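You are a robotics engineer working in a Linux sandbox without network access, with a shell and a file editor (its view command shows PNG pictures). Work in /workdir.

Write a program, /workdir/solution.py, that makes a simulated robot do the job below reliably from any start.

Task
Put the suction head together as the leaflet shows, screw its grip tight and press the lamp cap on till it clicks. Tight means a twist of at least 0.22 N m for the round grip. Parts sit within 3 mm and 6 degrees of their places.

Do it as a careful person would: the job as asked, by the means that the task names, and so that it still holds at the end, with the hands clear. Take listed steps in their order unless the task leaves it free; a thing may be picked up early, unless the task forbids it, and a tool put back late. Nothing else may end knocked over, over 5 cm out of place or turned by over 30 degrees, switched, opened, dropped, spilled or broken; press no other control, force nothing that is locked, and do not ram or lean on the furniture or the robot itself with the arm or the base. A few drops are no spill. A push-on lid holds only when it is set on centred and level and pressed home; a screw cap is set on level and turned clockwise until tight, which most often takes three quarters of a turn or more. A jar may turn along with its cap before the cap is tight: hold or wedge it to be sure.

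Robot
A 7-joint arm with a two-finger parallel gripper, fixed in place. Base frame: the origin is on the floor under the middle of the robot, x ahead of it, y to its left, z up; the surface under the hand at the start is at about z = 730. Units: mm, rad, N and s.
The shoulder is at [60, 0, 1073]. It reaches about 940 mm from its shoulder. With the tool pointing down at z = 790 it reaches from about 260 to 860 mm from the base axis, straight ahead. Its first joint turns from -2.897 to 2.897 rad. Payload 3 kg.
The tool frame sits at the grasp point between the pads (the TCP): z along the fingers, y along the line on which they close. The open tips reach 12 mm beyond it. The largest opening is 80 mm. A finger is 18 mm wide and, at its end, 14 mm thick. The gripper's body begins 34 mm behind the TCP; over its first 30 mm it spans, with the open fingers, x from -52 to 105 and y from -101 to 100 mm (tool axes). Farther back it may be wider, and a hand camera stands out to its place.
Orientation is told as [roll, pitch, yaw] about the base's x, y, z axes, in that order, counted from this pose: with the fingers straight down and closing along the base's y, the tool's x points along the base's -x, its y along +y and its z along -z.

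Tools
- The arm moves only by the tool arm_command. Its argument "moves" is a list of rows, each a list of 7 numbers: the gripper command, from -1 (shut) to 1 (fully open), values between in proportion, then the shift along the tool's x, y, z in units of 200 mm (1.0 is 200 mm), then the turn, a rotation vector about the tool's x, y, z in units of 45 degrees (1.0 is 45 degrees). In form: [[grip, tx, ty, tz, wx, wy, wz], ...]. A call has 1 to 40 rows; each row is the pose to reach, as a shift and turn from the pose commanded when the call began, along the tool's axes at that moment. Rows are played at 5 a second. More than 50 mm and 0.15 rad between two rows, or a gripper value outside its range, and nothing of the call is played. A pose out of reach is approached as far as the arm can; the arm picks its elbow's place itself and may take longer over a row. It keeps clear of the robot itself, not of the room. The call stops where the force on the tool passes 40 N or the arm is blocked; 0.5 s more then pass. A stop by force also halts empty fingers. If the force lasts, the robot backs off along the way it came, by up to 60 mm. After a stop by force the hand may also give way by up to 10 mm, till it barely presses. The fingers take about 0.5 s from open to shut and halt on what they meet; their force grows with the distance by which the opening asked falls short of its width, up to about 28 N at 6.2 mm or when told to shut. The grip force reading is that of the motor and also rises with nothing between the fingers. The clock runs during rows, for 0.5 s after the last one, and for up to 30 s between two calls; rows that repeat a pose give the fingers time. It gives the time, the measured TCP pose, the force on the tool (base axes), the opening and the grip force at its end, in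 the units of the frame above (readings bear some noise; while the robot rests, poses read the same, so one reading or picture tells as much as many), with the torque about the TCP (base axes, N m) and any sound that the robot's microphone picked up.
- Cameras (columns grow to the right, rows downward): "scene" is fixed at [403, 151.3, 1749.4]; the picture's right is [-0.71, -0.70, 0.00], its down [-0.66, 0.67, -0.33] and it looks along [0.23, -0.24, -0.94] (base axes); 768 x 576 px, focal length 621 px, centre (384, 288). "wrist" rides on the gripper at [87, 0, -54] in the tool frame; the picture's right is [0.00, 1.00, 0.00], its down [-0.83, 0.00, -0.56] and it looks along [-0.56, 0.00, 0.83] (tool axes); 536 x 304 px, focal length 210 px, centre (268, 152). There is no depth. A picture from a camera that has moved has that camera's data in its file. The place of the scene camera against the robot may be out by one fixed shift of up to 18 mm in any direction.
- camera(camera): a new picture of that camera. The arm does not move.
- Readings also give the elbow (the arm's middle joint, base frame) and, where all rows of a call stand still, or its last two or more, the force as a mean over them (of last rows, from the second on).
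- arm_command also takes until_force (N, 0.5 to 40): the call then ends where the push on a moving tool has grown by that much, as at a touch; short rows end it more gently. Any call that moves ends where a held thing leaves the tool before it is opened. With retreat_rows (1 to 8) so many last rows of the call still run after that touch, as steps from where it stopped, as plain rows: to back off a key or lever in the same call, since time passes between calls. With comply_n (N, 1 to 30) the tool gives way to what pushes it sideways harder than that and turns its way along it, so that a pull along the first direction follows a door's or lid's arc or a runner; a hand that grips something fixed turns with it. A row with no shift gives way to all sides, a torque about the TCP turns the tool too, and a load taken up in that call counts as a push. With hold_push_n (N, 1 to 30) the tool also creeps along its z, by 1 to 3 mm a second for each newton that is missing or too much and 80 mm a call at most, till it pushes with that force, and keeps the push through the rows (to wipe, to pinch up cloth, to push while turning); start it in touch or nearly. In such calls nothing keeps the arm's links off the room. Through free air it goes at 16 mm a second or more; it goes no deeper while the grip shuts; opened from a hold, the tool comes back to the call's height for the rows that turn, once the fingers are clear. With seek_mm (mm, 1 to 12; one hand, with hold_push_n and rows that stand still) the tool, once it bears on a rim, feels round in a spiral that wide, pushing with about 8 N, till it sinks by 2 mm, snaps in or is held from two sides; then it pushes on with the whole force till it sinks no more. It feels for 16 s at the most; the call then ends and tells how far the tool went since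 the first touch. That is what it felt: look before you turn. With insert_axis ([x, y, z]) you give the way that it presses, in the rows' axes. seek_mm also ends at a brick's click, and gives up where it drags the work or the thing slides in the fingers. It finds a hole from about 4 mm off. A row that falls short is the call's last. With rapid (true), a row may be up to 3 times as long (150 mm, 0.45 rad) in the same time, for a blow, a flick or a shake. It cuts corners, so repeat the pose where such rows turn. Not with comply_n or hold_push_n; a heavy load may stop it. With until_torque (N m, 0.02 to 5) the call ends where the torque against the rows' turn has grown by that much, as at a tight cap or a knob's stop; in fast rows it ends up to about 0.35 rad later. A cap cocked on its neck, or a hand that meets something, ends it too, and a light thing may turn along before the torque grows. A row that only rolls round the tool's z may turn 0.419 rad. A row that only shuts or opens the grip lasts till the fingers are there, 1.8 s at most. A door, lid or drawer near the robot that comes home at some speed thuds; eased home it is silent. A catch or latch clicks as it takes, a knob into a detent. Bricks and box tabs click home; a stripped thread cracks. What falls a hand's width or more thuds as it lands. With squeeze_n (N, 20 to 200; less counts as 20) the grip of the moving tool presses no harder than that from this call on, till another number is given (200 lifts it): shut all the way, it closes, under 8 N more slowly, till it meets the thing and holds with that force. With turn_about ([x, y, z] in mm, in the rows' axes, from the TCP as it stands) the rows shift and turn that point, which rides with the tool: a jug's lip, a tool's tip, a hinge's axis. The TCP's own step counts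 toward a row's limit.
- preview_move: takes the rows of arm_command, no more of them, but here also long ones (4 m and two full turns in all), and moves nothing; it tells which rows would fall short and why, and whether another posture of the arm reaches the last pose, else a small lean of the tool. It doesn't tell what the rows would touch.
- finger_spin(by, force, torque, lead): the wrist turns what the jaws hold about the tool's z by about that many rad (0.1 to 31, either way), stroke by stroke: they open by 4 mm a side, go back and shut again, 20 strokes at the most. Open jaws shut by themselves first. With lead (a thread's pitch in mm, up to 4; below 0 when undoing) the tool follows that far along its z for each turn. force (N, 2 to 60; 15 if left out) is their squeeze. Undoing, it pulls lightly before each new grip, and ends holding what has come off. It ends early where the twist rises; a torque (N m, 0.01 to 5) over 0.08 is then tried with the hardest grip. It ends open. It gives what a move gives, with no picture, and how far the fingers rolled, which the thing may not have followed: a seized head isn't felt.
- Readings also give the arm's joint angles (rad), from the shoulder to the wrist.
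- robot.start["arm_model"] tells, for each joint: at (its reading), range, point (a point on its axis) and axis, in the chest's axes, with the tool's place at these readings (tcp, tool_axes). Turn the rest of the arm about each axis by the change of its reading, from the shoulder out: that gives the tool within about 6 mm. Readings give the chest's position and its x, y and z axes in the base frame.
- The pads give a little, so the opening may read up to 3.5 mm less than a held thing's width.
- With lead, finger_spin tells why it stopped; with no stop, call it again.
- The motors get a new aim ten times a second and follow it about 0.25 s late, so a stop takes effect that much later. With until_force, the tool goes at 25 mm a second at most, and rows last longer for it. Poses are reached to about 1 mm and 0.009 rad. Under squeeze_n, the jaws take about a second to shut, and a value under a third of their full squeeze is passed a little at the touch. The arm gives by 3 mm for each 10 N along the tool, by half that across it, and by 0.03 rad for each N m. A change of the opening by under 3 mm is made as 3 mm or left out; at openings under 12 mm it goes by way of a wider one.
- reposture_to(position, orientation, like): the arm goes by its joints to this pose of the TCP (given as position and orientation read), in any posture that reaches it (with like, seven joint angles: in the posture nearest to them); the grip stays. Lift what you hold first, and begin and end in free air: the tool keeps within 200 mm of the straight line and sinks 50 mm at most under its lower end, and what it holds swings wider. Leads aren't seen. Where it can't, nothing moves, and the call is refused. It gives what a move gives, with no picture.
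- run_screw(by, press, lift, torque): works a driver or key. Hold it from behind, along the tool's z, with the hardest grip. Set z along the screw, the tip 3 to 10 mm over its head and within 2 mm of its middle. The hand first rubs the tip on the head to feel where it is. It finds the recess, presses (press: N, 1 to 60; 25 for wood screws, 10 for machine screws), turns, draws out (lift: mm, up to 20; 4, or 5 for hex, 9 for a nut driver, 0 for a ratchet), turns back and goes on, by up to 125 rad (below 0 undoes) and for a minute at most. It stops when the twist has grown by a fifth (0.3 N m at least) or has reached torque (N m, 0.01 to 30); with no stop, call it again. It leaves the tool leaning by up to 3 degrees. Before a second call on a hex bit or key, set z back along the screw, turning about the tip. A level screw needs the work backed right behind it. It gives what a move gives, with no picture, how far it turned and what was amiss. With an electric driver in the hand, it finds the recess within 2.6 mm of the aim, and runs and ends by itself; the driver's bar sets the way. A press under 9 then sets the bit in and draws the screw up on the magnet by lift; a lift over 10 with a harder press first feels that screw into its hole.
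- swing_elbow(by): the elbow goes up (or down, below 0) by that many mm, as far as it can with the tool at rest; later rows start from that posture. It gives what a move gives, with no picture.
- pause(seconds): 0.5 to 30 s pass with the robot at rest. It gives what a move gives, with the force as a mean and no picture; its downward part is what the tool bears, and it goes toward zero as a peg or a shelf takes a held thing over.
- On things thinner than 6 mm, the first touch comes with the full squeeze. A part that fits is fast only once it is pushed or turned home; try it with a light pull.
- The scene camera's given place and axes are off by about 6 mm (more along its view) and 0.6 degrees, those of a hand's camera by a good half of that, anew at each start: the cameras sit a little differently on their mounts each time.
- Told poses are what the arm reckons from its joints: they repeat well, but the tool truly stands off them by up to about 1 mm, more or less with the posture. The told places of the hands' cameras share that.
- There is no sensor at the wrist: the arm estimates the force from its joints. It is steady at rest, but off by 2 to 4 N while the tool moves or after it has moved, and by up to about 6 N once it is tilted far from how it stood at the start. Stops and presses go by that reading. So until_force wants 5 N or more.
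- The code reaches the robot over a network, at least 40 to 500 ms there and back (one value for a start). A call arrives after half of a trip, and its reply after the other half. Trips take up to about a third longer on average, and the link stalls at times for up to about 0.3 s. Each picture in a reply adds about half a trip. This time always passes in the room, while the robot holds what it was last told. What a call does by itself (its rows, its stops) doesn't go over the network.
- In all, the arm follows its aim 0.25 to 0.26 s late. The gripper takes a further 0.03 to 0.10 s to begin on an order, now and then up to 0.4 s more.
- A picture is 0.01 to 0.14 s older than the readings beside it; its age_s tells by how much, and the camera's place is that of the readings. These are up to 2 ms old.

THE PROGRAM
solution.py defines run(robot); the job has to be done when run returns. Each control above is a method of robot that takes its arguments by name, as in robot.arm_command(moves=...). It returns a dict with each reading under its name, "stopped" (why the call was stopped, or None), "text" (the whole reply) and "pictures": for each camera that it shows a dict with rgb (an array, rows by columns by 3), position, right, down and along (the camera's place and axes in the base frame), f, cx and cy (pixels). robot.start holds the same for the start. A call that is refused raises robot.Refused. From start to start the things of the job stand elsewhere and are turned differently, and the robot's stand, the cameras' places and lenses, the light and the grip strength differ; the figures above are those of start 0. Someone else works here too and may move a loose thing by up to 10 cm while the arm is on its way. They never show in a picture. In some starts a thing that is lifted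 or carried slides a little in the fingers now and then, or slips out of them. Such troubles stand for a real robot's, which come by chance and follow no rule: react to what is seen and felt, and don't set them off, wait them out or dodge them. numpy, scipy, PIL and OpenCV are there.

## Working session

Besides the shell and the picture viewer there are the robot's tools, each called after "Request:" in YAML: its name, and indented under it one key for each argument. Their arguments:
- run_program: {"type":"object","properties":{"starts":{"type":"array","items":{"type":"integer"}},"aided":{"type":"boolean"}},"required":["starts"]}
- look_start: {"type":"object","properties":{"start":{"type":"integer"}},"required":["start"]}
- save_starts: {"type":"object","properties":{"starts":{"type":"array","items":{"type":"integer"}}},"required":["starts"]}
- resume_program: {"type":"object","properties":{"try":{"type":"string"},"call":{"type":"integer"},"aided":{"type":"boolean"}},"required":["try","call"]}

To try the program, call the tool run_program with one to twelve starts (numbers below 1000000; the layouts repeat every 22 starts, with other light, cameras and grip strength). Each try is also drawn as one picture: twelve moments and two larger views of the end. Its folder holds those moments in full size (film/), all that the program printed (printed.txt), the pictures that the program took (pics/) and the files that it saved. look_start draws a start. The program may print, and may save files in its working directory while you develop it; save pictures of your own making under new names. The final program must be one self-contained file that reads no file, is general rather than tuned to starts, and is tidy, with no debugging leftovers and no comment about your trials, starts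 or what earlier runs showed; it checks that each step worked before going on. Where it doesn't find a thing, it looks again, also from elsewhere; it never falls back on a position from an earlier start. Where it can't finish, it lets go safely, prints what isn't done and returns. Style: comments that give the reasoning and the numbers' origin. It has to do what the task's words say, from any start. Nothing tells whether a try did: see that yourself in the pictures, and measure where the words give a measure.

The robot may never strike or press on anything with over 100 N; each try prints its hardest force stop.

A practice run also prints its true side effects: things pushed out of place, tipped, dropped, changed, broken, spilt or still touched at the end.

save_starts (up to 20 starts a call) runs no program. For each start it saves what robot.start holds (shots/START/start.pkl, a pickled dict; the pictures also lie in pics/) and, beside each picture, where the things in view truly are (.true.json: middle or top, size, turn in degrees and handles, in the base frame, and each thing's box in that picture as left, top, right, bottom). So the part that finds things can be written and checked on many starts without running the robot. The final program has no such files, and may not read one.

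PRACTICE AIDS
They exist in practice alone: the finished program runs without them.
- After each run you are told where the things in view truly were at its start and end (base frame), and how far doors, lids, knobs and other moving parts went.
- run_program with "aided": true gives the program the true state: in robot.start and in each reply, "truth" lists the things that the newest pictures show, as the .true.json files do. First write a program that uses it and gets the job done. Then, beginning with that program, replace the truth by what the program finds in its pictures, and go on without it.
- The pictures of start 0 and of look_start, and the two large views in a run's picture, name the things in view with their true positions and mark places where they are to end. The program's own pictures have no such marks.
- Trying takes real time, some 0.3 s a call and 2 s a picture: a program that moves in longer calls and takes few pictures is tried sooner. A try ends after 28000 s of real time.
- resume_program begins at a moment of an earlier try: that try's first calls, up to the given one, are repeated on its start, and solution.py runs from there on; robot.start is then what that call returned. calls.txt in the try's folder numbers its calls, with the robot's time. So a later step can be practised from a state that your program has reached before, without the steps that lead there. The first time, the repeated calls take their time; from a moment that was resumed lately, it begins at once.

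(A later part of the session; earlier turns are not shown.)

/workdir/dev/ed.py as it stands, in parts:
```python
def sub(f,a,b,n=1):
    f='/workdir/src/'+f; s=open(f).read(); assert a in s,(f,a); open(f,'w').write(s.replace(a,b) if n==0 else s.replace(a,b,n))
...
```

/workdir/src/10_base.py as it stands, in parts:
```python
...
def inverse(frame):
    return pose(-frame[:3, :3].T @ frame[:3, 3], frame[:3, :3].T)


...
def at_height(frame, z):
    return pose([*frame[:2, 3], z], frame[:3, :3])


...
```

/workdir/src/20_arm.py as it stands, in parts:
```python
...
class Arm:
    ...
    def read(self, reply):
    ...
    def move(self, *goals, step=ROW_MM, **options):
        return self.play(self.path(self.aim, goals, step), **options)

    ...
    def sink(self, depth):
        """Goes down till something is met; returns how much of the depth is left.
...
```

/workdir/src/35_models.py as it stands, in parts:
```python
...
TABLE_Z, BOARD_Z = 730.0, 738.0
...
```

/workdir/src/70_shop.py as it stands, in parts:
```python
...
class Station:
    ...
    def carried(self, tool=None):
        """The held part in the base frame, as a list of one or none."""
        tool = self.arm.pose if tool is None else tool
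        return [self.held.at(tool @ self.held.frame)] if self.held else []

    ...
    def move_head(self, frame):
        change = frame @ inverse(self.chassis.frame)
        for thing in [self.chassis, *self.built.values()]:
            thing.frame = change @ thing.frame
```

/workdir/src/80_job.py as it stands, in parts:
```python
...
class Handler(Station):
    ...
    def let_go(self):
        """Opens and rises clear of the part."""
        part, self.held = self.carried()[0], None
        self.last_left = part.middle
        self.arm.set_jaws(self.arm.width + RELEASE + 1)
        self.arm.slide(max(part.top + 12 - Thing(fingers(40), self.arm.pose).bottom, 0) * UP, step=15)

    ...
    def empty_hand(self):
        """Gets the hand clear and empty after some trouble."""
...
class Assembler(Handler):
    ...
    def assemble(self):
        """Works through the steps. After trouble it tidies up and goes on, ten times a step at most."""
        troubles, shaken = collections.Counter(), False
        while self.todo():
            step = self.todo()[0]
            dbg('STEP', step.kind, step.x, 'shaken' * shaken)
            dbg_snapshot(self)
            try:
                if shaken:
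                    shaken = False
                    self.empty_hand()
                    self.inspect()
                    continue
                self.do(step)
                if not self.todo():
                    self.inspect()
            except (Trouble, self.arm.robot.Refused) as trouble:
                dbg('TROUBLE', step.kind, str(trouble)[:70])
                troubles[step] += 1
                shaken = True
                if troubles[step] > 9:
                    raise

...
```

```bash
cd /workdir; for r in 91 96 98; do echo == $r; grep -c "  chassis\|shoved" runs/027_start$r/log.txt; grep  "  chassis\|shoved\|TROUBLE\|STEP" runs/027_start$r/log.txt | cut -c1-100 | head -90; done
```

```text
== 91
30
62 STEP mount -41.00 
136   chassis [0.27,-0.13,0.01]r[0.0,-0.0,0.1] 0.79
139   chassis [0.21,0.02,0.17]r[0.0,-0.0,0.1] 0.76
146   chassis [0.12,-0.07,0.06]r[0.0,-0.0,0.1] 0.76
146 STEP cup -87.00 
177   chassis [-0.01,-0.16,0.01]r[-0.0,0.0,-0.0] 0.65
180   chassis [0.1,-0.3,0.11]r[0.0,-0.0,0.0] 0.66
187   chassis [0.14,-0.09,0.2]r[0.0,-0.0,0.0] 0.66
187 STEP motor -41.00 
227   chassis [0.1,-0.02,0.01]r[0.0,-0.0,0.0] 0.77
230   chassis [0.07,-0.19,0.19]r[0.0,-0.0,0.0] 0.72
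238   chassis [-0.11,-0.14,0.12]r[-0.0,0.0,-0.0] 0.75
238 STEP filter -87.00 
288   chassis [0.09,-0.28,0.22]r[-0.0,0.0,-0.0] 0.73
291   chassis [0.12,-0.41,0.09]r[-0.0,0.0,-0.1] 0.79
299   chassis [-0.19,-0.12,-0.02]r[0.0,-0.0,0.0] 0.78
299 STEP impeller -41.00 
332   chassis [0.23,-0.17,-0.04]r[0.0,-0.0,0.0] 0.80
336   chassis [0.12,-0.15,-0.06]r[0.0,-0.0,0.0] 0.77
343   chassis [0.11,0.03,-0.05]r[0.0,-0.0,0.0] 0.78
343 STEP cell 8.00 
379   chassis [0.26,0.01,0.14]r[0.0,-0.0,0.0] 0.81
384   chassis [0.39,-0.22,0.15]r[0.0,-0.0,0.0] 0.78
394   chassis [0.33,-0.14,0.18]r[0.0,-0.0,0.1] 0.78
394 STEP cell 29.00 
431   chassis [-0.03,-0.18,-0.06]r[-0.0,0.0,-0.1] 0.84
437   shoved [-0.12,0.23,0.13]r[0.0,-0.0,0.1] 0.67 0.83
437   chassis [-0.14,0.05,0.05]r[0.0,-0.0,0.1] 0.85
444   chassis [-0.14,-0.04,-0.08]r[0.0,-0.0,0.1] 0.82
444 STEP cell 50.00 
480   chassis [0.29,0.15,0.26]r[-0.0,0.0,-0.0] 0.80
484   shoved [0.03,-0.49,-0.19]r[0.0,-0.0,0.1] 0.60 0.78
484   chassis [0.32,-0.37,0.06]r[0.0,-0.0,0.0] 0.80
493   chassis [0.47,-0.32,0.28]r[-0.0,0.0,-0.0] 0.76
493 STEP cell 71.00 
530   shoved [0.31,0.42,0.56]r[0.0,-0.0,0.0] 0.64 0.83
530   chassis [0.67,0.12,0.82]r[-0.0,0.0,-0.0] 0.79
532   shoved [2.85,2.36,-0.1]r[-0.0,0.0,-0.3] 0.08 0.56
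532   chassis [3.41,1.95,1.06]r[-0.0,0.0,-0.4] 0.40
553 STEP cell 92.00 
766 TROUBLE cell stopped in row 2: the force on the tool passed its limit at 40 N (the 
766 STEP cell 92.00 shaken
791 STEP cell 92.00 
860 STEP bar 50.00 
997 TROUBLE bar the bar does not go in
997 STEP bar 50.00 shaken
1023 STEP bar 50.00 
1164 TROUBLE bar the bar does not go in
1164 STEP bar 50.00 shaken
1189 STEP bar 50.00 
1331 TROUBLE bar the bar does not go in
1331 STEP bar 50.00 shaken
1357 STEP bar 50.00 
1502 TROUBLE bar the bar does not go in
1502 STEP bar 50.00 shaken
1529 STEP bar 50.00 
1672 TROUBLE bar the bar does not go in
1672 STEP bar 50.00 shaken
1699 STEP bar 50.00 
1847 TROUBLE bar the bar does not go in
1847 STEP bar 50.00 shaken
1873 STEP bar 50.00 
2020 TROUBLE bar the bar does not go in
2020 STEP bar 50.00 shaken
2049 STEP bar 50.00 
2188 TROUBLE bar the bar does not go in
2188 STEP bar 50.00 shaken
2214 STEP bar 50.00 
2366 TROUBLE bar the bar does not go in
2366 STEP bar 50.00 shaken
2396 STEP bar 50.00 
2534 TROUBLE bar the bar does not go in
== 96
29
70 STEP mount -41.00 
157   shoved [-0.08,0.44,-0.09]r[-0.0,0.0,-0.0] 0.58 0.78
157   chassis [-0.08,0.45,-0.12]r[-0.0,0.0,-0.0] 0.78
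164   chassis [-0.04,0.32,-0.27]r[-0.0,0.0,-0.1] 0.75
172   chassis [-0.18,0.42,-0.07]r[0.0,-0.0,0.0] 0.80
172 STEP cup -87.00 
209   shoved [-0.09,-0.4,-0.13]r[-0.0,0.0,-0.0] 0.61 0.78
209   chassis [-0.31,-0.0,-0.18]r[-0.0,0.0,-0.0] 0.78
216   chassis [-0.04,-0.09,-0.3]r[-0.0,0.0,-0.0] 0.78
224   shoved [0.06,0.32,0.01]r[-0.0,0.0,-0.0] 0.65 0.77
224   chassis [-0.01,0.2,-0.25]r[-0.0,0.0,-0.0] 0.76
224 STEP motor -41.00 
272   chassis [-0.18,0.18,-0.27]r[-0.0,0.0,-0.0] 0.79
276   chassis [-0.23,0.16,-0.04]r[0.0,-0.0,0.0] 0.76
285   chassis [-0.05,0.09,-0.01]r[-0.0,0.0,-0.0] 0.79
285 STEP filter -87.00 
323   chassis [-0.38,-0.08,-0.21]r[-0.0,0.0,-0.0] 0.84
327   chassis [-0.27,-0.04,-0.42]r[-0.0,0.0,-0.0] 0.83
339   chassis [-0.56,0.12,-0.39]r[-0.0,0.0,-0.0] 0.78
339 STEP impeller -41.00 
383   shoved [0.68,0.35,0.68]r[0.0,-0.0,0.0] 0.59 0.85
383   chassis [0.07,0.47,0.43]r[-0.0,0.0,-0.0] 0.86
388   chassis [-0.08,0.42,0.31]r[-0.0,0.0,-0.0] 0.85
400   chassis [-0.15,0.54,0.31]r[-0.0,0.0,-0.0] 0.86
400 STEP cell 8.00 
442   chassis [-0.52,0.38,0.09]r[-0.0,0.0,-0.1] 0.83
449   chassis [-0.47,0.43,0.04]r[-0.0,0.0,-0.1] 0.78
458   chassis [-0.21,0.25,0.04]r[-0.0,0.0,-0.0] 0.80
458 STEP cell 29.00 
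498   chassis [-0.51,0.46,-0.2]r[0.0,-0.0,0.0] 0.85
502   chassis [-0.53,0.35,-0.2]r[0.0,-0.0,0.0] 0.84
511   chassis [-0.36,0.27,-0.24]r[0.0,-0.0,0.0] 0.83
511 STEP cell 50.00 
551   chassis [-0.42,0.35,0.0]r[-0.0,0.0,-0.1] 0.82
556   chassis [-0.41,0.42,0.13]r[-0.0,0.0,-0.0] 0.83
564   shoved [0.89,-0.08,0.93]r[-0.0,0.0,-0.0] 0.67 0.80
564   chassis [0.49,0.32,1.05]r[-0.0,0.0,-0.0] 0.82
564 STEP cell 71.00 
626 STEP cell 92.00 
634 TROUBLE cell the arm fell short
634 STEP cell 92.00 shaken
656 STEP cell 92.00 
716 STEP bar 50.00 
775 STEP panel -118.00 
816 TROUBLE panel the arm fell short
816 STEP panel -118.00 shaken
850 STEP panel -118.00 
887 TROUBLE panel the arm fell short
887 STEP panel -118.00 shaken
917 STEP panel -118.00 
956 TROUBLE panel the arm fell short
956 STEP panel -118.00 shaken
986 STEP panel -118.00 
1030 TROUBLE panel the arm fell short
1030 STEP panel -118.00 shaken
1060 STEP panel -118.00 
1102 TROUBLE panel stopped in row 2: the force on the tool passed its limit at 40 N (the 
1102 STEP panel -118.00 shaken
1131 STEP panel -118.00 
1205 STEP panel 118.00 
1264 STEP cover 0 
1331 STEP grip -12.80 
1567 STEP cap 75.00 
== 98
30
100 STEP mount -41.00 
153   chassis [-0.03,-0.17,-0.07]r[-0.0,0.0,-0.0] 0.81
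159   shoved [-0.13,-0.25,0.01]r[0.0,-0.0,0.1] 0.68 0.81
159   chassis [-0.16,-0.41,-0.06]r[0.0,-0.0,0.0] 0.81
165   chassis [-0.15,-0.2,-0.06]r[-0.0,0.0,-0.1] 0.83
165 STEP cup -87.00 
198   chassis [-0.13,-0.05,-0.14]r[0.0,-0.0,0.0] 0.76
201   chassis [-0.18,-0.06,-0.01]r[0.0,-0.0,0.0] 0.77
208   chassis [-0.37,0.15,-0.0]r[0.0,-0.0,0.1] 0.74
208 STEP motor -41.00 
246   chassis [-0.36,0.2,-0.09]r[0.0,-0.0,0.1] 0.78
249   chassis [-0.36,0.26,-0.04]r[0.0,-0.0,0.1] 0.76
257   chassis [-0.23,0.1,-0.17]r[0.0,-0.0,0.1] 0.78
257 STEP filter -87.00 
285   chassis [-0.13,-0.04,-0.19]r[-0.0,0.0,-0.0] 0.78
287   chassis [-0.11,-0.04,0.05]r[-0.0,0.0,-0.0] 0.76
295   chassis [-0.14,-0.19,-0.03]r[0.0,-0.0,0.0] 0.69
295 STEP impeller -41.00 
329   chassis [-0.22,-0.17,0.03]r[0.0,-0.0,0.0] 0.79
334   chassis [-0.09,-0.2,-0.11]r[0.0,-0.0,0.0] 0.77
340   chassis [-0.06,-0.03,0.11]r[0.0,-0.0,0.0] 0.78
340 STEP cell 8.00 
377   chassis [-0.41,-0.07,-0.19]r[-0.0,0.0,-0.1] 0.83
379   chassis [-0.55,-0.23,-0.08]r[-0.0,0.0,-0.1] 0.81
386   chassis [-0.04,-0.21,0.1]r[-0.0,0.0,-0.1] 0.79
386 STEP cell 29.00 
418   chassis [-0.32,-0.13,-0.02]r[-0.0,0.0,-0.0] 0.87
420   chassis [-0.38,-0.13,-0.04]r[-0.0,0.0,-0.0] 0.87
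427   chassis [-0.45,-0.05,-0.16]r[-0.0,0.0,-0.1] 0.85
427 STEP cell 50.00 
463   shoved [0.45,0.23,0.24]r[0.0,-0.0,0.1] 0.72 0.87
463   chassis [-0.0,0.19,0.06]r[-0.0,0.0,-0.0] 0.89
468   chassis [-0.02,0.09,0.08]r[0.0,-0.0,0.0] 0.84
476   chassis [-0.21,0.0,-0.02]r[-0.0,0.0,-0.0] 0.84
476 STEP cell 71.00 
513   chassis [-0.01,0.25,0.21]r[-0.0,0.0,-0.1] 0.81
515   shoved [0.52,-0.16,0.97]r[0.0,-0.0,0.0] 0.69 0.81
515   chassis [0.45,0.12,1.22]r[-0.0,0.0,-0.1] 0.77
522 STEP cell 92.00 
575 STEP bar 50.00 
618 STEP panel -118.00 
680 STEP panel 118.00 
736   chassis [1.48,0.39,2.65]r[0.0,-0.0,0.1] 0.66
736 STEP cover 0 
792 STEP grip -12.80 
1005 STEP cap 75.00 
```

```bash
cd /workdir; cat > /tmp/e.py <<'E'
exec(open('/workdir/dev/ed.py').read())
sub('70_shop', """        change = frame @ inverse(self.chassis.frame)
        for thing in [self.chassis, *self.built.values()]:
            thing.frame = change @ thing.frame""", """        for part in self.built.values():
            part.frame = frame @ inverse(self.chassis.frame) @ part.frame
        self.chassis.frame = frame""")
sub('80_job', """        try:
            self.empty_hand()
        except (Trouble, self.arm.robot.Refused):
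            if self.held:                       # no good place: set it down on whatever is under it
                self.arm.sink(self.carried()[0].bottom - TABLE_Z)
                self.let_go()
        self.arm.move(at_height(self.arm.aim, max(self.arm.aim[2, 3], 950)))    # 7 cm over the grip
""", """        with contextlib.suppress(Trouble, self.arm.robot.Refused):
            self.empty_hand()
        with contextlib.suppress(self.arm.robot.Refused):
            if self.held:                       # no good place: set it down on whatever is under it
                self.arm.sink(self.carried()[0].bottom - TABLE_Z)
                self.let_go()
            self.arm.move(at_height(self.arm.aim, max(self.arm.aim[2, 3], 950)))    # 7 cm over the grip
""")
E
cat dev/ed.py; python3 /tmp/e.py; grep -n "inverse(" src/[1-8]*.py | grep -v dbg
```

```text
def sub(f,a,b,n=1):
    f='/workdir/src/'+f; s=open(f).read(); assert a in s,(f,a); open(f,'w').write(s.replace(a,b) if n==0 else s.replace(a,b,n))
def between(f,a,b,new):
    f='/workdir/src/'+f; s=open(f).read(); i=s.index(a); j=s.index(b,i) if b else len(s); open(f,'w').write(s[:i]+new+s[j:])
src/10_base.py:56:def inverse(frame):
src/20_arm.py:55:        for step in inverse(self.aim) @ np.array(poses):
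src/20_arm.py:65:            turned = [norm(rotvec(inverse(self.aim) @ p)) > 2.8 for p in poses[:40]]
src/20_arm.py:69:            miss = inverse(self.aim) @ self.pose
src/20_arm.py:103:            miss = inverse(goal) @ self.pose
src/30_shapes.py:213:        return self.shape.distance(apply(inverse(self.frame), points))
src/30_shapes.py:216:        points, tangents = self.shape.edges(apply(inverse(self.frame), eye), gap)
src/30_shapes.py:224:        self.things = [thing.at(inverse(first.frame) @ thing.frame) for thing in (first, *rest)]
src/30_shapes.py:239:            back = inverse(thing.frame)
src/50_find.py:48:            local = (inverse(view.frame) @ frames).astype(np.float32)
src/50_find.py:101:        self.leaflet = [leaflet, Thing(WEDGE, leaflet.frame @ inverse(place), 'wedge')]
src/50_find.py:104:        return apply(inverse(self.frame), points)
src/50_find.py:286:    return adjust(chassis, views, inverse(views[0].hand.frame) @ views[0].frame @ pose(step[3:]))
src/60_plan.py:29:        local = apply(inverse(tool), self.points[np.searchsorted(self.heights, corners[:, 2].min() - 15):])
src/70_shop.py:241:        change = frame @ inverse(self.chassis.frame)
src/80_job.py:36:        self.held, self.landmarks = part.at(inverse(self.arm.pose) @ part.frame), None
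src/80_job.py:86:            self.held.frame = inverse(tool) @ part.frame
src/80_job.py:203:            tool, held = part.frame @ grasp.in_part, part.at(inverse(grasp.in_part))
src/80_job.py:213:            changes = [inverse(other) @ tool for other in self.tried]
src/80_job.py:230:            if all(norm(rotvec(inverse(other) @ tool)) > rad(6) for other in refused):
src/80_job.py:265:                ways = self.seatings(step, inverse(self.held.frame), self.arm.width, self.room())
src/80_job.py:279:            return place @ inverse(self.held.frame)
src/80_job.py:325:        in_seat = pose(turn=(inverse(self.seat(step)) @ tool @ self.held.frame)[:3, :3])Traceback (most recent call last):
  File "/tmp/e.py", line 2, in <module>
    sub('70_shop', """        change = frame @ inverse(self.chassis.frame)
    ~~~^^^^^^^^^^^^^^^^^^^^^^^^^^^^^^^^^^^^^^^^^^^^^^^^^^^^^^^^^^^^^^^^^^^
            for thing in [self.chassis, *self.built.values()]:
            ^^^^^^^^^^^^^^^^^^^^^^^^^^^^^^^^^^^^^^^^^^^^^^^^^^
                thing.frame = change @ thing.frame""", """        for part in self.built.values():
                ^^^^^^^^^^^^^^^^^^^^^^^^^^^^^^^^^^^^^^^^^^^^^^^^^^^^^^^^^^^^^^^^^^^^^^^^^^^^^^^^^^
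                part.frame = frame @ inverse(self.chassis.frame) @ part.frame
                ^^^^^^^^^^^^^^^^^^^^^^^^^^^^^^^^^^^^^^^^^^^^^^^^^^^^^^^^^^^^^
            self.chassis.frame = frame""")
            ^^^^^^^^^^^^^^^^^^^^^^^^^^^^^^
  File "<string>", line 2, in sub
FileNotFoundError: [Errno 2] No such file or directory: '/workdir/src/70_shop'
```

```bash
cd /workdir; cat src/40_fit.py src/50_find.py
```

```text
# ----------------------------------------------------------------------------------------------
# Pictures, and the exact fit of a shape to their edges
# ----------------------------------------------------------------------------------------------

class View:
    """A picture with its camera's pose, whose axes point right, down and along the view."""

    def __init__(self, picture, frame, hand=None, gain=1.0):
        self.frame = frame
        self.focal = picture['f']
        self.centre = np.array([picture['cx'], picture['cy']]) - 0.5    # counted from a pixel's middle
        self.image = cv2.GaussianBlur((picture['rgb'] * gain).astype(np.float32), (0, 0), 0.7)
        self.size = np.array(self.image.shape[1::-1])
        self.hand = hand                        # the fingers, which show in the hand camera

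    def colours(self):
        return colour_scores(self.image)

    @property
    def eye(self):
        return self.frame[:3, 3]

    def project(self, points):
        local = (points - self.eye) @ self.frame[:3, :3]
        return self.centre + self.focal * local[..., :2] / np.maximum(local[..., 2:], 1.0)

    def rays(self, pixels):
        flat = (pixels - self.centre) / self.focal
        return np.concatenate([flat, np.ones_like(flat[..., :1])], -1) @ self.frame[:3, :3].T

    def shows(self, pixels, border=0):
        return ((pixels >= border) & (pixels <= self.size - 1 - border)).all(-1)

    def sample(self, pixels):
        if not len(pixels):
            return np.zeros(pixels.shape[:2] + (3,))
        pixels = pixels.astype(np.float32)
        return cv2.remap(self.image, pixels[..., 0], pixels[..., 1], cv2.INTER_CUBIC,
                         borderMode=cv2.BORDER_REPLICATE)

    def sees(self, points, things):
        """Which points are in the picture, and neither behind a thing nor behind the fingers."""
        seen = self.shows(self.project(points), 3)
        seen[seen] = ~hidden(self.eye, points[seen], [*things, self.hand] if self.hand else things)
        return seen

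    def shows_well(self, thing, others):
        """Whether most of a thing shows, and near enough for a pixel to be under 1.6 mm."""
        corners = apply(thing.frame, thing.shape.corners)
        return norm(thing.middle - self.eye) < 330 and self.sees(corners, others).mean() > 0.75


class Edges:
    """The picture's nearest clear edges at some pixels, looked for across the given directions."""

    def __init__(self, view, pixels, along, search):
        self.along, self.across = along, along[:, ::-1] * [1, -1]
        # The change of colour over one pixel, in quarter-pixel steps across each edge.
        steps = np.arange(-search - 0.75, search + 0.76, 0.25)
        line = pixels[:, None] + steps[:, None] * self.across[:, None]
        colours = sum(view.sample(line + k * along[:, None]) for k in (-1, 0, 1)) / 3
        change, steps = norm(colours[:, 4:] - colours[:, :-4], axis=2), steps[3:-3]
        left, here, right = change[:, :-2], change[:, 1:-1], change[:, 2:]
        peaks = here * ((here >= left) & (here > right))
        pick = np.arange(len(pixels)), (np.sqrt(peaks) * np.exp(-(steps / search) ** 2)).argmax(1)
        bend = np.minimum(left[pick] - 2 * here[pick] + right[pick], -1e-6)
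        between = np.clip((left[pick] - right[pick]) / bend / 2, -0.5, 0.5)
        self.offset, self.strength, self.profile = steps[pick[1]] + 0.25 * between, peaks[pick], here
        self.pixels = pixels + self.offset[:, None] * self.across

    def weights(self, scale):
        """Faint edges (grain gives up to 3 grey levels a pixel) and far ones count for little."""
        return np.clip((self.strength - 2.5) / 5, 0, 1) / (1 + (self.offset / scale) ** 2) ** 2


class EdgeMatch(Edges):
    """The edges of a thing in one view, or only its rims (those that run across the picture)."""

    def __init__(self, view, thing, others, search, rims=False):
        depth = max(norm(thing.middle - view.eye), 60)
        gap = max(2.5 * depth / view.focal, thing.shape.reach / 40)
        points, tangents = thing.edges(view.eye, gap)
        pixels = view.project(points)
        along = view.project(points + 0.1 * tangents) - pixels
        keep = view.sees(points, others) & (norm(along, axis=1) > 0.02 * view.focal / depth)
        if rims:
            keep &= np.abs(unit(along)[:, 0]) > 0.45
        super().__init__(view, pixels[keep], unit(along[keep]), search)
        self.points = points[keep]
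        # How far an edge moves across itself in the picture for each mm that its point moves.
        local = (self.points - view.eye) @ view.frame[:3, :3]
        inward = -(self.across * local[:, :2]).sum(1, keepdims=True) / local[:, 2:]
        self.slope = np.hstack([self.across, inward]) * view.focal / local[:, 2:] @ view.frame[:3, :3].T

    def rows(self, pivot):
        """The offsets' change with a shift of the thing and with its turn about the pivot."""
        return np.hstack([self.slope, np.cross(self.points - pivot, self.slope)])


class Landmarks:
    """The clear edges of a held part. It rides with the camera, so they stay put unless it slides.

    The sides of a round part are left out: they mirror the room, and a slide hardly moves them.
    """

    def __init__(self, view, part):
        match = EdgeMatch(view, part, [], 1.5, rims=part.shape.round)
        clear = match.weights(1.5) > 0.5
        self.pixels, self.along = match.pixels[clear], match.along[clear]

    def persist(self, view):
        """Some fade against a new background, but a swivel takes all those far from the pads."""
        if len(self.pixels) < 6:
            return False
        kept = Edges(view, self.pixels, self.along, 1.5).weights(1.0) > 0.3
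        rows = self.pixels[:, 1]
        upper, rims = rows < (rows.min() + rows.max()) / 2, np.abs(self.along[:, 0]) > 0.45
        groups = upper, ~upper, upper & rims, ~upper & rims
        shares = [kept[group].mean() for group in groups if group.sum() > 5]
        dbg('   marks', kept.mean(), shares, len(kept))
        return kept.mean() > 0.5 and min(shares, default=1) > 0.2


def nudged(frame, steps, pivot):
    """The frame after a shift and a turn about the pivot (six numbers), or after each of many."""
    turns = rotation(steps[..., 3:])
    out = np.tile(np.eye(4), steps.shape[:-1] + (1, 1))
    out[..., :3, :3] = turns @ frame[:3, :3]
    out[..., :3, 3] = pivot + turns @ (frame[:3, 3] - pivot) + steps[..., :3]
    return out


def best_of(score, spread, rounds, count):
    """Random search for six numbers round zero, narrowing on the best eighth of each round."""
    centre = np.zeros(6)
    for _ in range(rounds):
        tries = centre + spread * RANDOM.normal(size=(count, 6)) * (np.arange(count) > 0)[:, None]
        best = tries[np.argsort(-score(tries))[:count // 8]]
        centre, spread = best.mean(0), 0.3 * spread + 0.7 * best.std(0)
    return centre


def fit_edges(thing, views, others, slack, axes=np.eye(3), pivot=None, wide=0, rims=False):
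    """Moves a thing onto its edges in the views.

    slack: how far it may plausibly be from where it is now, as three shifts (mm) along the
    axes and three turns (degrees) about them, through the pivot. Zero holds it fast.
    wide: first search so many pixels for the pose that has most edges, not the nearest ones.
    """
    pivot = thing.middle if pivot is None else pivot
    basis = np.kron(np.eye(2), axes) * np.r_[slack[:3], rad(slack[3:])]
    moved, amount = thing, np.zeros(6)
    for search in [wide, wide] * bool(wide) + [2.5, 2, 1.5, 1.5]:
        matches = [EdgeMatch(view, moved, others, search, rims) for view in views]
        rows = np.vstack([m.rows(pivot + (basis @ amount)[:3]) for m in matches]) @ basis
        if search == wide:                      # the strength of all edges along each line counts
            profiles = np.sqrt(np.minimum(np.vstack([m.profile for m in matches]), 20))

            def score(tries):
                at = (4 * (tries @ rows.T + search) + 0.5).clip(0, 8 * search).astype(int)
                return profiles[np.arange(len(rows)), at].sum(1) - ((amount + tries) ** 2).sum(1)

            amount = amount + best_of(score, 1.0, rounds=7, count=400)
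        else:                                   # least squares on the nearest edges
            offsets = np.concatenate([m.offset for m in matches])
            weighted = rows.T * np.concatenate([m.weights(0.7 * search) for m in matches])
            amount = amount + np.linalg.solve(weighted @ rows + np.eye(6), weighted @ offsets - amount)
        moved = thing.at(nudged(thing.frame, basis @ amount, pivot))
    return moved


def edge_support(thing, views, others, rims=False):
    """For each edge point that should show, from 0 to 1: whether the pictures have it there."""
    return np.concatenate([EdgeMatch(view, thing, others, 1.5, rims).weights(1.2) for view in views])


def agreement(thing, views, others, rims=False):
    """The share of its edges that the pictures have: 0.55 to 0.9 when right, about 0.2 by chance."""
    support = edge_support(thing, views, others, rims)
    return support.sum() / (len(support) + 3)


# ----------------------------------------------------------------------------------------------
# Finding things: a pose is good where the shape's skin falls on its own colours in every view.
# ----------------------------------------------------------------------------------------------

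def silhouette(view, thing, rim):
    mask = np.zeros(view.size[::-1], np.uint8)
    for solid in thing.shape.solids:
        corners = view.project(apply(thing.frame, solid.corners()))
        outline = cv2.convexHull(corners.clip(-2e4, 2e4).round().astype(np.int32))
        cv2.fillConvexPoly(mask, outline, 1)
        cv2.polylines(mask, [outline], True, 1, rim)
    return mask > 0


class Evidence:
    """The colours of some views, without what the fingers and the known things explain."""

    def __init__(self, views, known):
        self.views, self.known = views, []
        self.maps = [view.colours.copy() for view in views]
        for view, scores in zip(views, self.maps):
            # The floor and the walls are grey too, so greys count only over the table.
            table = (scores[[COLOUR['board'], COLOUR['table']]].max(0) > 0).astype(np.uint8)
            table = cv2.findNonZero(cv2.erode(table, np.ones((7, 7))))
            if table is not None:
                scores[GREYS] *= cv2.fillConvexPoly(np.zeros_like(scores[0]), cv2.convexHull(table), 1)
            scores[:, silhouette(view, view.hand, 7)] = 0
        for thing in known:
            self.explain(thing)

    def explain(self, thing):
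        """Blanks a thing out; in front of a grey one, other colours still tell of something else."""
        self.known.append(thing)
        plain = thing.kind != 'leaflet' and all(COLOUR[c] < GREYS.stop for c in thing.shape.colours)
        for view, scores in zip(self.views, self.maps):
            mask = silhouette(view, thing, 3)
            scores[:, mask] = np.maximum(scores[:, mask], 0) * plain
            scores[GREYS, mask] = 0

    def score(self, shape, frames, coarse=1):
        """For each frame: the skin's pixels on its colours less those off them, and all its pixels."""
        points, normals, areas, colours = shape.skin(coarse * max(3, round(shape.reach / 8)))
        points, frames = (points - shape.middle).astype(np.float32), frames @ pose(shape.middle)
        total, seen = np.zeros(len(frames)), np.zeros(len(frames))
        for view, scores in zip(self.views, self.maps):
            local = (inverse(view.frame) @ frames).astype(np.float32)
            near = view.shows(view.project(frames[:, :3, 3]), -view.focal * shape.reach / 100)
            near &= norm(local[:, :3, 3], axis=1) < 650     # farther off, a cell is under 6 pixels wide
            turns, shifts = local[near, :3, :3], local[near, :3, 3]
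            x, y, depth = (turns[:, k] @ points.T + shifts[:, k:k + 1] for k in range(3))
            eyes = -np.einsum('nij,ni->nj', turns, shifts)
            facing = (eyes @ normals.T - (normals * points).sum(1)) / norm(eyes, axis=1, keepdims=True)
            column, row = ((view.focal * v / np.maximum(depth, 1) + c + 0.5).astype(int)
                           for v, c in zip((x, y), view.centre))
            inside = (column > 0) & (column < view.size[0]) & (row > 0) & (row < view.size[1])
            pixels = inside * np.maximum(facing, 0) * areas * (view.focal / np.maximum(depth, 60)) ** 2
            votes = pixels * scores[colours, row * inside, column * inside]
            total[near] += votes.sum(1)
            seen[near] += np.abs(votes).sum(1)
        return total, seen

    def settle(self, thing, spread, rounds=4, count=60):
        """Random search round a pose; spread: three shifts (mm) and three turns (degrees)."""
        step = best_of(lambda steps: self.score(thing.shape, nudged(thing.frame, steps, thing.middle))[0],
                       np.r_[spread[:3], rad(spread[3:])], rounds, count)
        return thing.at(nudged(thing.frame, step, thing.middle))

    def rays_on(self, colour, count):
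        """Eyes and directions of rays through unexplained pixels of a colour, picked at random."""
        eyes, rays = [], []
        for view, scores in zip(self.views, self.maps):
            patches = cv2.erode((scores[colour] > 0.3).astype(np.uint8), np.ones((3, 3)))
            pixels = np.argwhere(patches)[:, ::-1].astype(float)
            eyes.append(np.tile(view.eye, (len(pixels), 1)))
            rays.append(view.rays(pixels))
        eyes, rays = np.vstack(eyes), np.vstack(rays)
        downward = np.flatnonzero(rays[:, 2] < -0.3)
        pick = RANDOM.choice(downward, count) if len(downward) else downward
        return eyes[pick], rays[pick]


class Bench:
    """The board with its fixtures, and the table under it."""

    def __init__(self, frame):
        self.frame = frame
        self.fixtures = [Thing(shape, frame @ place, kind) for kind, (shape, place) in FIXTURES.items()]
        self.leaflet = []                       # the sheet and its wedge, once they are found
        top = Box(*(BOARD_MIDDLE + [[-1], [1]] * BOARD_HALF).T, (0, 0), 'board')
        self.rim = apply(frame, np.vstack([points for points, _ in top.edges(UP, 3)]))

    def add_leaflet(self, views):
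        shape, place = LEAFLET
        slides = np.array([self.frame @ pose([u, LEAFLET_Y, TABLE_Z - BOARD_Z]) @ place
                           for u in range(-200, 300, 4)])
        rough = Thing(shape, slides[Evidence(views, []).score(shape, slides)[0].argmax()], 'leaflet')
        leaflet = fit_edges(rough, views, [], (5, 4, 0, 0, 0, 1), self.frame[:3, :3], wide=6)
        dbg('leaflet', inverse(self.frame) @ leaflet.frame @ inverse(place), agreement(leaflet, views, []))
        self.leaflet = [leaflet, Thing(WEDGE, leaflet.frame @ inverse(place), 'wedge')]

    def local(self, points):
        return apply(inverse(self.frame), points)

    def beyond_board(self, points):
        return (np.abs(self.local(points)[..., :2] - BOARD_MIDDLE) - BOARD_HALF).max(-1)

    def floor(self, points):
        return self.frame[2, 3] + np.where(self.beyond_board(points) > 0, TABLE_Z - BOARD_Z, 0)

    def within(self, points):
        flat = self.local(points)[..., :2]
        return ((flat > WORK_LOW) & (flat < WORK_HIGH)).all(-1)

    def resting(self, thing):
        """The thing laid flat on the side that is most nearly down, on the board or the table."""
        turn = thing.frame[:3, :3]
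        up = thing.shape.resting_up(turn[2])
        flat = thing.at(nudged(thing.frame, np.r_[0, 0, 0, swing(turn @ up, UP)], thing.middle))
        return flat.at(shifted(flat.frame, (self.floor(flat.middle) - flat.bottom) * UP))


def guesses(shape, colour, side, evidence, bench, aloft, count=6000):
    """Poses with one side down, each putting a point of the skin on a pixel of that colour.

    They rest on the bench or, if aloft, are up to 10 cm over it and next to a known thing.
    """
    key = COLOUR[colour]
    points, normals, _, colours = shape.skin(3.0)
    points, normals = points[colours == key] @ side.T, normals[colours == key] @ side.T
    eyes, rays = evidence.rays_on(key, count)
    spins = rotation(RANDOM.uniform(0, 2 * np.pi, (count, 1)) * UP)[:len(eyes)]
    tries = RANDOM.integers(len(points), size=(len(eyes), 4))       # take one that faces the eye
    facing = -np.einsum('nij,nkj,ni->nk', spins, normals[tries], rays)
    offsets = np.einsum('nij,nj->ni', spins, points[tries[np.arange(len(eyes)), facing.argmax(1)]])
    frames = np.tile(np.eye(4), (len(eyes), 1, 1))
    frames[:, :3, :3] = spins @ side
    lift = aloft * 100 * RANDOM.uniform(size=len(eyes)) ** 2 - (shape.corners @ side[2]).min()
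    floor = BOARD_Z
    for _ in range(2):
        reach = (floor + lift + offsets[:, 2] - eyes[:, 2]) / rays[:, 2]
        frames[:, :3, 3] = eyes + reach[:, None] * rays - offsets
        middles = (frames @ [*shape.middle, 1])[:, :3]
        floor = bench.floor(middles)
    keep = bench.within(middles)
    if aloft:
        keep &= np.any([thing.distance(middles) < shape.reach for thing in evidence.known], 0)
    return frames[keep]


def rough_places(kind, evidence, bench, hints, aloft):
    """The few best places by colour for each side that may be down, best first, with their scores."""
    shape = SHAPES[kind]
    tips = range(0, 181, 30 if aloft else 90)
    sides = [about(1, rad(tip)) for tip in tips]
    sides += [about(0, rad(tip)) for tip in tips[1:-1] if not shape.round]
    spread = (3, 3, 3, 8, 8, 8) if aloft else (3, 3, 0.3, 0, 0, 8)
    found = [Thing(shape, frame, kind) for frame in hints]
    for side in sides:
        frames = np.vstack([guesses(shape, colour, side, evidence, bench, aloft)
                            for colour in KIT[kind][1].split()])
        frames = frames[np.argsort(-evidence.score(shape, frames, coarse=3)[0])[:500]]
        middles, totals = (frames @ [*shape.middle, 1])[:, :3], evidence.score(shape, frames)[0]
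        for _ in range(2 if aloft else 3 if shape.round else 6):
            if np.any(totals > -np.inf):
                best = totals.argmax()
                found.append(evidence.settle(Thing(shape, frames[best], kind), spread, rounds=4 + 2 * aloft))
                axes = [2] if shape.round else [0, 1]
                alike = (np.abs((frames * frames[best])[:, :3, axes].sum(1)) > 0.9).all(1)
                totals[alike & (norm(middles - middles[best], axis=1) < 15)] = -np.inf
    totals, seen = evidence.score(shape, np.reshape([thing.frame for thing in found], (-1, 4, 4)))
    return [(totals[n], found[n]) for n in np.argsort(-totals) if totals[n] > 0.3 * seen[n] > 0]


def button_sign(cell, views, others):
    """Above zero if a cell has its button at the end that its pose says, below if at the other.

    The button has under a third of the greenness of the ring round it; a plain end has all of it.
    """
    body, button = cell.shape.solids
    ring, ends, total = body.ring(12), ((1, button.high[2], body.high[2]), (-1, 0, 0)), 0
    for view, (side, middle, shoulder) in itertools.product(views, ends):
        points = apply(cell.frame, np.vstack([1.5 * ring + middle * UP, 6.6 * ring + shoulder * UP]))
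        to_eye = view.eye - points[0]
        facing = side * unit(to_eye) @ cell.frame[:3, 2]
        if facing > 0.15 and view.sees(points, others).mean() > 0.9:
            red, green, _ = np.log(view.sample(view.project(points)[None])[0].clip(0) + 5).T
            inner, outer = np.median((green - red).reshape(2, -1), axis=1)
            vote = np.clip(0.65 - inner / max(outer, 0.2), -0.35, 0.35)
            total += side * vote * (facing / norm(to_eye)) ** 2
    return total


def pin_down(roughs, evidence, bench, aloft):
    """The exact pose of a part from rough ones: either end first, flat or leaning on something.

    Edges that are there count for a pose and missing ones against it; colours count a little.
    Parts are set out upright and flat, so any other pose has to fit better to be believed.
    """
    def rated(thing, slack):
        thing = fit_edges(thing, evidence.views, evidence.known, slack, wide=5)
        value = ((edge_support(thing, evidence.views, evidence.known) - 0.3).sum()
                 + evidence.score(thing.shape, thing.frame[None])[0][0] / 25)
        return value + 0.1 * abs(value) * (lean(thing.frame) < rad(45)), thing

    def half_turned(thing, axis):
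        return thing.at(nudged(thing.frame, np.r_[0, 0, 0, np.pi * thing.frame[:3, axis]], thing.middle))

    free, flat = (2, 2, 2, 8, 8, 3), (2, 2, 0.5, 0, 0, 4)
    ways = [rough if aloft else bench.resting(rough) for rough in roughs]
    ways += [half_turned(way, 0) for way in ways if lean(way.frame) > rad(45)]
    ways += [half_turned(way, 2) for way in ways if way.kind == 'cover']
    ways = sorted((rated(way, free if aloft else flat) for way in ways), key=lambda way: -way[0])
    for _, way in ways[:2]:
        way = evidence.settle(way, (3, 3, 3, 10, 10, 3))
        for _ in range(2):
            value, way = rated(way, free)
        if aloft or angle_between(way.frame[:3, 2], bench.resting(way).frame[:3, 2]) > rad(4):
            ways.append((value - 0.15 * abs(value) * (not aloft), way))
    best = max(ways, key=lambda way: way[0])[1]
    if best.kind == 'cell' and button_sign(best, evidence.views, evidence.known) < 0:
        return half_turned(best, 0)
    return best


def find(kind, evidence, bench, hints, aloft=False):
    """The best place for a part of that kind among what is unexplained, and how well it agrees.

    Hints are only further guesses, which the colours and edges have to bear out like any other.
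    A part aloft has more ways to fit by chance, so it has to agree better.
    """
    places = rough_places(kind, evidence, bench, hints, aloft)
    for _ in range(3):
        if not places:
            break
        total, first = places[0]
        here = [item for item in places if norm((item[1].middle - first.middle)[:2]) < first.shape.reach]
        places = [item for item in places if not any(item is other for other in here)]
        sides = {tuple(np.round(thing.frame[2, 2:3] if thing.shape.round else thing.frame[2, :3])): thing
                 for score, thing in here[::-1] if score > 0.6 * total}
        thing = pin_down(sides.values(), evidence, bench, aloft)
        share = agreement(thing, evidence.views, evidence.known)
        dbg('  find', 'aloft' * aloft, thing, total, share)
        taken = any(other.kind in KIT and norm(other.middle - thing.middle) < 10 for other in evidence.known)
        if share > (0.5 if aloft else 0.35) and not taken:
            return thing, share
    return None, 0


def find_board(picture):
    """The board's pose in the scene camera's picture, good to 30 mm, or None."""
    axes = np.stack([picture['right'], picture['down'], picture['along']], 1)
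    view = View(picture, pose(picture['position'], axes))
    xs, ys = np.meshgrid(np.arange(-200, 1200, 4.0), np.arange(-1000, 1200, 4.0))   # a map, in 4 mm cells
    pixels = view.project(np.stack([xs, ys, 0 * xs + BOARD_Z], -1))
    teal = (colour_scores(view.sample(pixels))[COLOUR['board']] > -0.2) & view.shows(pixels)
    teal = cv2.morphologyEx(teal.astype(np.uint8), cv2.MORPH_OPEN, np.ones((5, 5)))
    _, labels, stats, _ = cv2.connectedComponentsWithStats(teal)
    teal = (teal > 0) & (stats[labels, cv2.CC_STAT_AREA] > 300)     # the arm may cut it in pieces
    if not teal.any():
        return None
    middle, size, angle = cv2.minAreaRect(np.stack([xs[teal], ys[teal]], 1).astype(np.float32))
    turn = about(2, rad(angle + 90 * (size[0] < size[1])))
    if turn[:2, 1] @ middle < 0:                # its y axis points away from the robot
        turn = turn @ about(2, np.pi)
    dbg('board', middle, size, angle)
    whole = np.abs(np.sort(size)[::-1] - 2 * BOARD_HALF).max() < 100
    return pose([*middle, BOARD_Z], turn) @ pose([*-BOARD_MIDDLE, 0]) if whole else None


def white_balance(image):
    """The gains that bring the board in this picture to BOARD_RGB."""
    return BOARD_RGB / np.median(image[colour_scores(image)[COLOUR['board']] > -0.5], 0)


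def calibrate(chassis, views):
    """Finds the chassis and the hand camera's pose in the tool frame together, from several sides."""
    # Each view by itself sees the chassis shifted by the mount's error, which turns with the hand.
    rough = Evidence(views, []).settle(chassis, (15, 15, 0, 0, 0, 1), rounds=6, count=80)
    alone = [fit_edges(rough, [view], [], (6, 6, 4, 0, 0, 1), wide=14).frame for view in views]
    rows = np.vstack([np.hstack([np.eye(3), -view.frame[:3, :3]]) for view in views])
    seen = np.concatenate([frame[:3, 3] for frame in alone]) - np.tile([0, 0, BOARD_Z], len(views))
    step = np.linalg.solve(rows.T @ rows + np.diag([0, 0, 10, 0.01, 0.01, 0.01]), rows.T @ seen)
    chassis.frame = pose(step[:3] + BOARD_Z * UP, alone[0][:3, :3])
    return adjust(chassis, views, inverse(views[0].hand.frame) @ views[0].frame @ pose(step[3:]))


def adjust(chassis, views, mount):
    """Moves the chassis and the camera's mount together till the edges fit in all views.

    The tool truly stands up to 1 mm off its told pose, so each view may also shift a little.
    """
    errors = np.zeros((len(views), 3))
    # How firmly each unknown is held: the chassis's shift and turn (it is level), the mount's
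    # shift and turn, and the views' errors.
    firmness = np.r_[[1e-3] * 3, 1e9, 1e9, 1, [1e-2] * 3, [1e3] * 3, [30] * errors.size]
    for search in (3, 3, 3, 2, 2, 1.5, 1.5):
        normal, right = np.diag(firmness), -firmness * np.r_[np.zeros(12), errors.ravel()]
        for view, error, which in zip(views, errors, np.eye(len(views))):
            view.frame = shifted(view.hand.frame @ mount, error)
            match = EdgeMatch(view, chassis, [], search)
            own = -match.rows(view.eye) @ np.kron(np.eye(2), view.frame[:3, :3])
            rows = np.hstack([match.rows(chassis.middle), own, np.kron(which, -match.slope)])
            weighted = rows.T * match.weights(0.7 * search)
            normal, right = normal + weighted @ rows, right + weighted @ match.offset
        step = np.linalg.solve(normal, right)
        chassis.frame = nudged(chassis.frame, step[:6], chassis.middle)
        mount = mount @ pose(step[6:9], rotation(step[9:12]))
        errors += step[12:].reshape(-1, 3)
    for view, error in zip(views, errors):
        view.frame = shifted(view.hand.frame @ mount, error)
    return mount
```

```bash
cd /workdir; sed -i "s/'70_shop'/'70_shop.py'/; s/'80_job'/'80_job.py'/" /tmp/e.py; python3 /tmp/e.py; tail -8 src/70_shop.py; sh dev/build.sh; python3 -c "import ast;ast.parse(open('/workdir/solution.py').read())"; cp -r src /tmp/src_028; cat dev/t_shove2.py | head -50
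```

```text
        dbg('  chassis', inverse(self.bench.frame) @ seen.frame, agreement(seen, views, rest + fitted))
        if agreement(seen, views, rest + fitted) > 0.35:
            self.move_head(seen.frame)

    def move_head(self, frame):
        for part in self.built.values():
            part.frame = frame @ inverse(self.chassis.frame) @ part.frame
        self.chassis.frame = frame
import sys
exec(open('/workdir/dev/t_shove.py').read().split('def check')[0])
rng=np.random.default_rng(1)
class Fake(Station):
    def __init__(s,ch,built,rest,D):
        s.chassis=ch.at(D@ch.frame); s.built={i:b.at(D@b.frame) for i,b in enumerate(built)}; s.done=list(s.built); s.rest=rest; s.held=None
        s.bench=type('B',(),dict(frame=ch.frame))
    def things(s,*but): return without([s.chassis,*s.built.values(),*s.rest],*but)
    def carried(s): return []
for run in sys.argv[1].split(','):
    n=ok=0
    for t,v,ch,built,rest in cases(run):
        f=Fake(ch,built,rest,np.eye(4)); t0=time.time(); f.check_chassis(v); d=inverse(ch.frame)@f.chassis.frame
        if norm(d[:2,3])>1.5: print(run,t,len(built),d[:2,3].round(1),round(np.degrees(heading(d)),1),round(time.time()-t0,2))
        if np.allclose(d,np.eye(4)): continue
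        ang=rng.uniform(0,6.28); m=rng.uniform(4,16); D=f.chassis.frame@pose([m*np.cos(ang),m*np.sin(ang),0],about(2,rad(rng.uniform(-2,2))))@inverse(ch.frame)
        g=Fake(ch,built,rest,D); g.check_chassis(v); e=norm((inverse(f.chassis.frame)@g.chassis.frame)[:2,3]); n+=1; ok+=e<1.5
        if e>=1.5: print('     syn',run,t,len(built),round(m),round(np.degrees(ang)),round(e,1))
    print(run,n,ok)
```

Request:
run_program:
  starts: [103,104,105,106]

```text
start 103: the program ran to its end; ended at 1519 s after 871 calls; force stops 0; side effects: none; picture: runs/028_start103/film.png
truly, at the start (base frame, mm): dust cup middle [486.0, 67.0, 756.0], turned 105.0 degrees; filter cartridge middle [757.0, 338.0, 765.0], turned 83.0 degrees; motor mount middle [549.0, 311.0, 752.0], turned -101.0 degrees; fan motor middle [628.0, 283.0, 766.0], turned -48.0 degrees; impeller middle [493.0, 231.0, 743.0], turned 44.0 degrees; battery cell middle [578.0, -336.0, 770.0], turned -96.0 degrees; battery cell middle [510.0, -364.0, 770.0], turned 144.0 degrees; battery cell middle [467.0, -215.0, 739.0], turned -89.0 degrees; battery cell middle [550.0, -208.0, 770.0], turned 6.0 degrees; battery cell middle [636.0, -382.0, 770.0], turned -39.0 degrees; contact bar middle [595.0, -240.0, 744.0], turned -90.0 degrees; end panel middle [752.0, 270.0, 780.0], turned -90.0 degrees; end panel middle [752.0, 210.0, 780.0], turned -90.0 degrees; head cover middle [765.0, -20.0, 775.0], turned -90.0 degrees; round grip middle [724.0, -228.0, 764.0], turned 51.0 degrees; lamp cap middle [556.0, -260.0, 744.0], turned -64.0 degrees
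truly, at the end (base frame, mm): end panel middle [640.0, -118.0, 790.0], turned -90.0 degrees; end panel middle [640.0, 118.0, 790.0], turned -90.0 degrees; head cover middle [641.0, 1.0, 799.0], turned -90.0 degrees; round grip middle [640.0, 13.0, 856.0], turned 49.0 degrees; lamp cap middle [641.0, -74.0, 837.0], turned -38.0 degrees; suction head chassis middle [640.0, 0.0, 793.0], turned -90.0 degrees; suction head kit board middle [660.0, 0.0, 742.0], turned -90.0 degrees; suction head leaflet middle [941.0, -74.0, 863.0], turned -93.0 degrees

start 104: the program ran to its end; ended at 1261 s after 837 calls; force stops 0; side effects: none; picture: runs/028_start104/film.png
truly, at the start (base frame, mm): dust cup middle [545.0, 310.0, 759.0], turned 89.0 degrees; filter cartridge middle [808.0, 394.0, 765.0], turned 45.0 degrees; motor mount middle [513.0, 372.0, 752.0], turned 27.0 degrees; fan motor middle [671.0, 263.0, 766.0], turned 67.0 degrees; impeller middle [596.0, 374.0, 744.0], turned 82.0 degrees; battery cell middle [519.0, -263.0, 770.0], turned -45.0 degrees; battery cell middle [580.0, -123.0, 770.0], turned 42.0 degrees; battery cell middle [507.0, -181.0, 770.0], turned -35.0 degrees; battery cell middle [518.0, -309.0, 770.0], turned 30.0 degrees; battery cell middle [631.0, -403.0, 739.0], turned -180.0 degrees; contact bar middle [534.0, -19.0, 744.0], turned -79.0 degrees; end panel middle [752.0, 320.0, 780.0], turned -90.0 degrees; end panel middle [752.0, 260.0, 780.0], turned -90.0 degrees; head cover middle [765.0, 30.0, 775.0], turned -90.0 degrees; round grip middle [733.0, -181.0, 764.0], turned 56.0 degrees; lamp cap middle [560.0, -247.0, 744.0], turned 7.0 degrees
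truly, at the end (base frame, mm): end panel middle [638.0, -68.0, 790.0], turned -91.0 degrees; end panel middle [641.0, 167.0, 790.0], turned -91.0 degrees; head cover middle [640.0, 51.0, 799.0], turned -91.0 degrees; round grip middle [640.0, 63.0, 856.0], turned 49.0 degrees; lamp cap middle [639.0, -24.0, 837.0], turned 27.0 degrees; suction head chassis middle [639.0, 50.0, 793.0], turned -91.0 degrees; suction head kit board middle [660.0, 50.0, 742.0], turned -90.0 degrees; suction head leaflet middle [948.0, -78.0, 863.0], turned -91.0 degrees

start 105: the program ran to its end; ended at 1417 s after 779 calls; force stops 0; side effects: none; picture: runs/028_start105/film.png
truly, at the start (base frame, mm): dust cup middle [210.0, 548.0, 756.0], turned 172.0 degrees; filter cartridge middle [426.0, 800.0, 765.0], turned -4.0 degrees; motor mount middle [209.0, 689.0, 752.0], turned -52.0 degrees; fan motor middle [345.0, 660.0, 766.0], turned -144.0 degrees; impeller middle [338.0, 481.0, 744.0], turned 93.0 degrees; battery cell middle [637.0, 183.0, 770.0], turned 161.0 degrees; battery cell middle [579.0, 214.0, 770.0], turned 128.0 degrees; battery cell middle [667.0, 112.0, 770.0], turned -124.0 degrees; battery cell middle [716.0, 179.0, 770.0], turned 149.0 degrees; battery cell middle [816.0, 69.0, 763.0], turned 97.0 degrees; contact bar middle [661.0, 251.0, 744.0], turned -45.0 degrees; end panel middle [412.0, 723.0, 780.0], turned -45.0 degrees; end panel middle [454.0, 680.0, 780.0], turned -45.0 degrees; head cover middle [626.0, 527.0, 775.0], turned -45.0 degrees; round grip middle [817.0, 397.0, 764.0], turned -127.0 degrees; lamp cap middle [507.0, 312.0, 744.0], turned 80.0 degrees
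truly, at the end (base frame, mm): end panel middle [440.0, 536.0, 790.0], turned -45.0 degrees; end panel middle [607.0, 369.0, 790.0], turned -45.0 degrees; head cover middle [523.0, 453.0, 799.0], turned -45.0 degrees; round grip middle [514.0, 462.0, 856.0], turned -78.0 degrees; lamp cap middle [576.0, 400.0, 837.0], turned 134.0 degrees; suction head chassis middle [523.0, 452.0, 793.0], turned -45.0 degrees; suction head kit board middle [537.0, 467.0, 742.0], turned -45.0 degrees; suction head leaflet middle [787.0, 617.0, 863.0], turned -45.0 degrees

start 106: the program ran to its end; ended at 1570 s after 1040 calls; force stops 0; side effects: none; picture: runs/028_start106/film.png
truly, at the start (base frame, mm): dust cup middle [589.0, 176.0, 759.0], turned -116.0 degrees; filter cartridge middle [741.0, 436.0, 765.0], turned -149.0 degrees; motor mount middle [589.0, 481.0, 752.0], turned -50.0 degrees; fan motor middle [849.0, 410.0, 766.0], turned 157.0 degrees; impeller middle [575.0, 245.0, 744.0], turned 45.0 degrees; battery cell middle [640.0, -229.0, 770.0], turned -17.0 degrees; battery cell middle [606.0, -187.0, 770.0], turned -144.0 degrees; battery cell middle [510.0, -101.0, 739.0], turned -90.0 degrees; battery cell middle [581.0, -242.0, 770.0], turned 133.0 degrees; battery cell middle [675.0, -276.0, 770.0], turned 67.0 degrees; contact bar middle [645.0, -140.0, 744.0], turned -90.0 degrees; end panel middle [802.0, 370.0, 780.0], turned -90.0 degrees; end panel middle [802.0, 310.0, 780.0], turned -90.0 degrees; head cover middle [819.0, 136.0, 775.0], turned 82.0 degrees; round grip middle [849.0, -48.0, 764.0], turned -138.0 degrees; lamp cap middle [560.0, -35.0, 744.0], turned 56.0 degrees
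truly, at the end (base frame, mm): end panel middle [690.0, -5.0, 790.0], turned 90.0 degrees; end panel middle [691.0, 231.0, 790.0], turned 90.0 degrees; head cover middle [691.0, 115.0, 799.0], turned -90.0 degrees; round grip middle [690.0, 126.0, 856.0], turned -144.0 degrees; lamp cap middle [691.0, 40.0, 837.0], turned 11.0 degrees; suction head chassis middle [690.0, 113.0, 793.0], turned -90.0 degrees; suction head kit board middle [710.0, 100.0, 742.0], turned -90.0 degrees; suction head leaflet middle [993.0, 30.0, 863.0], turned -90.0 degrees
```

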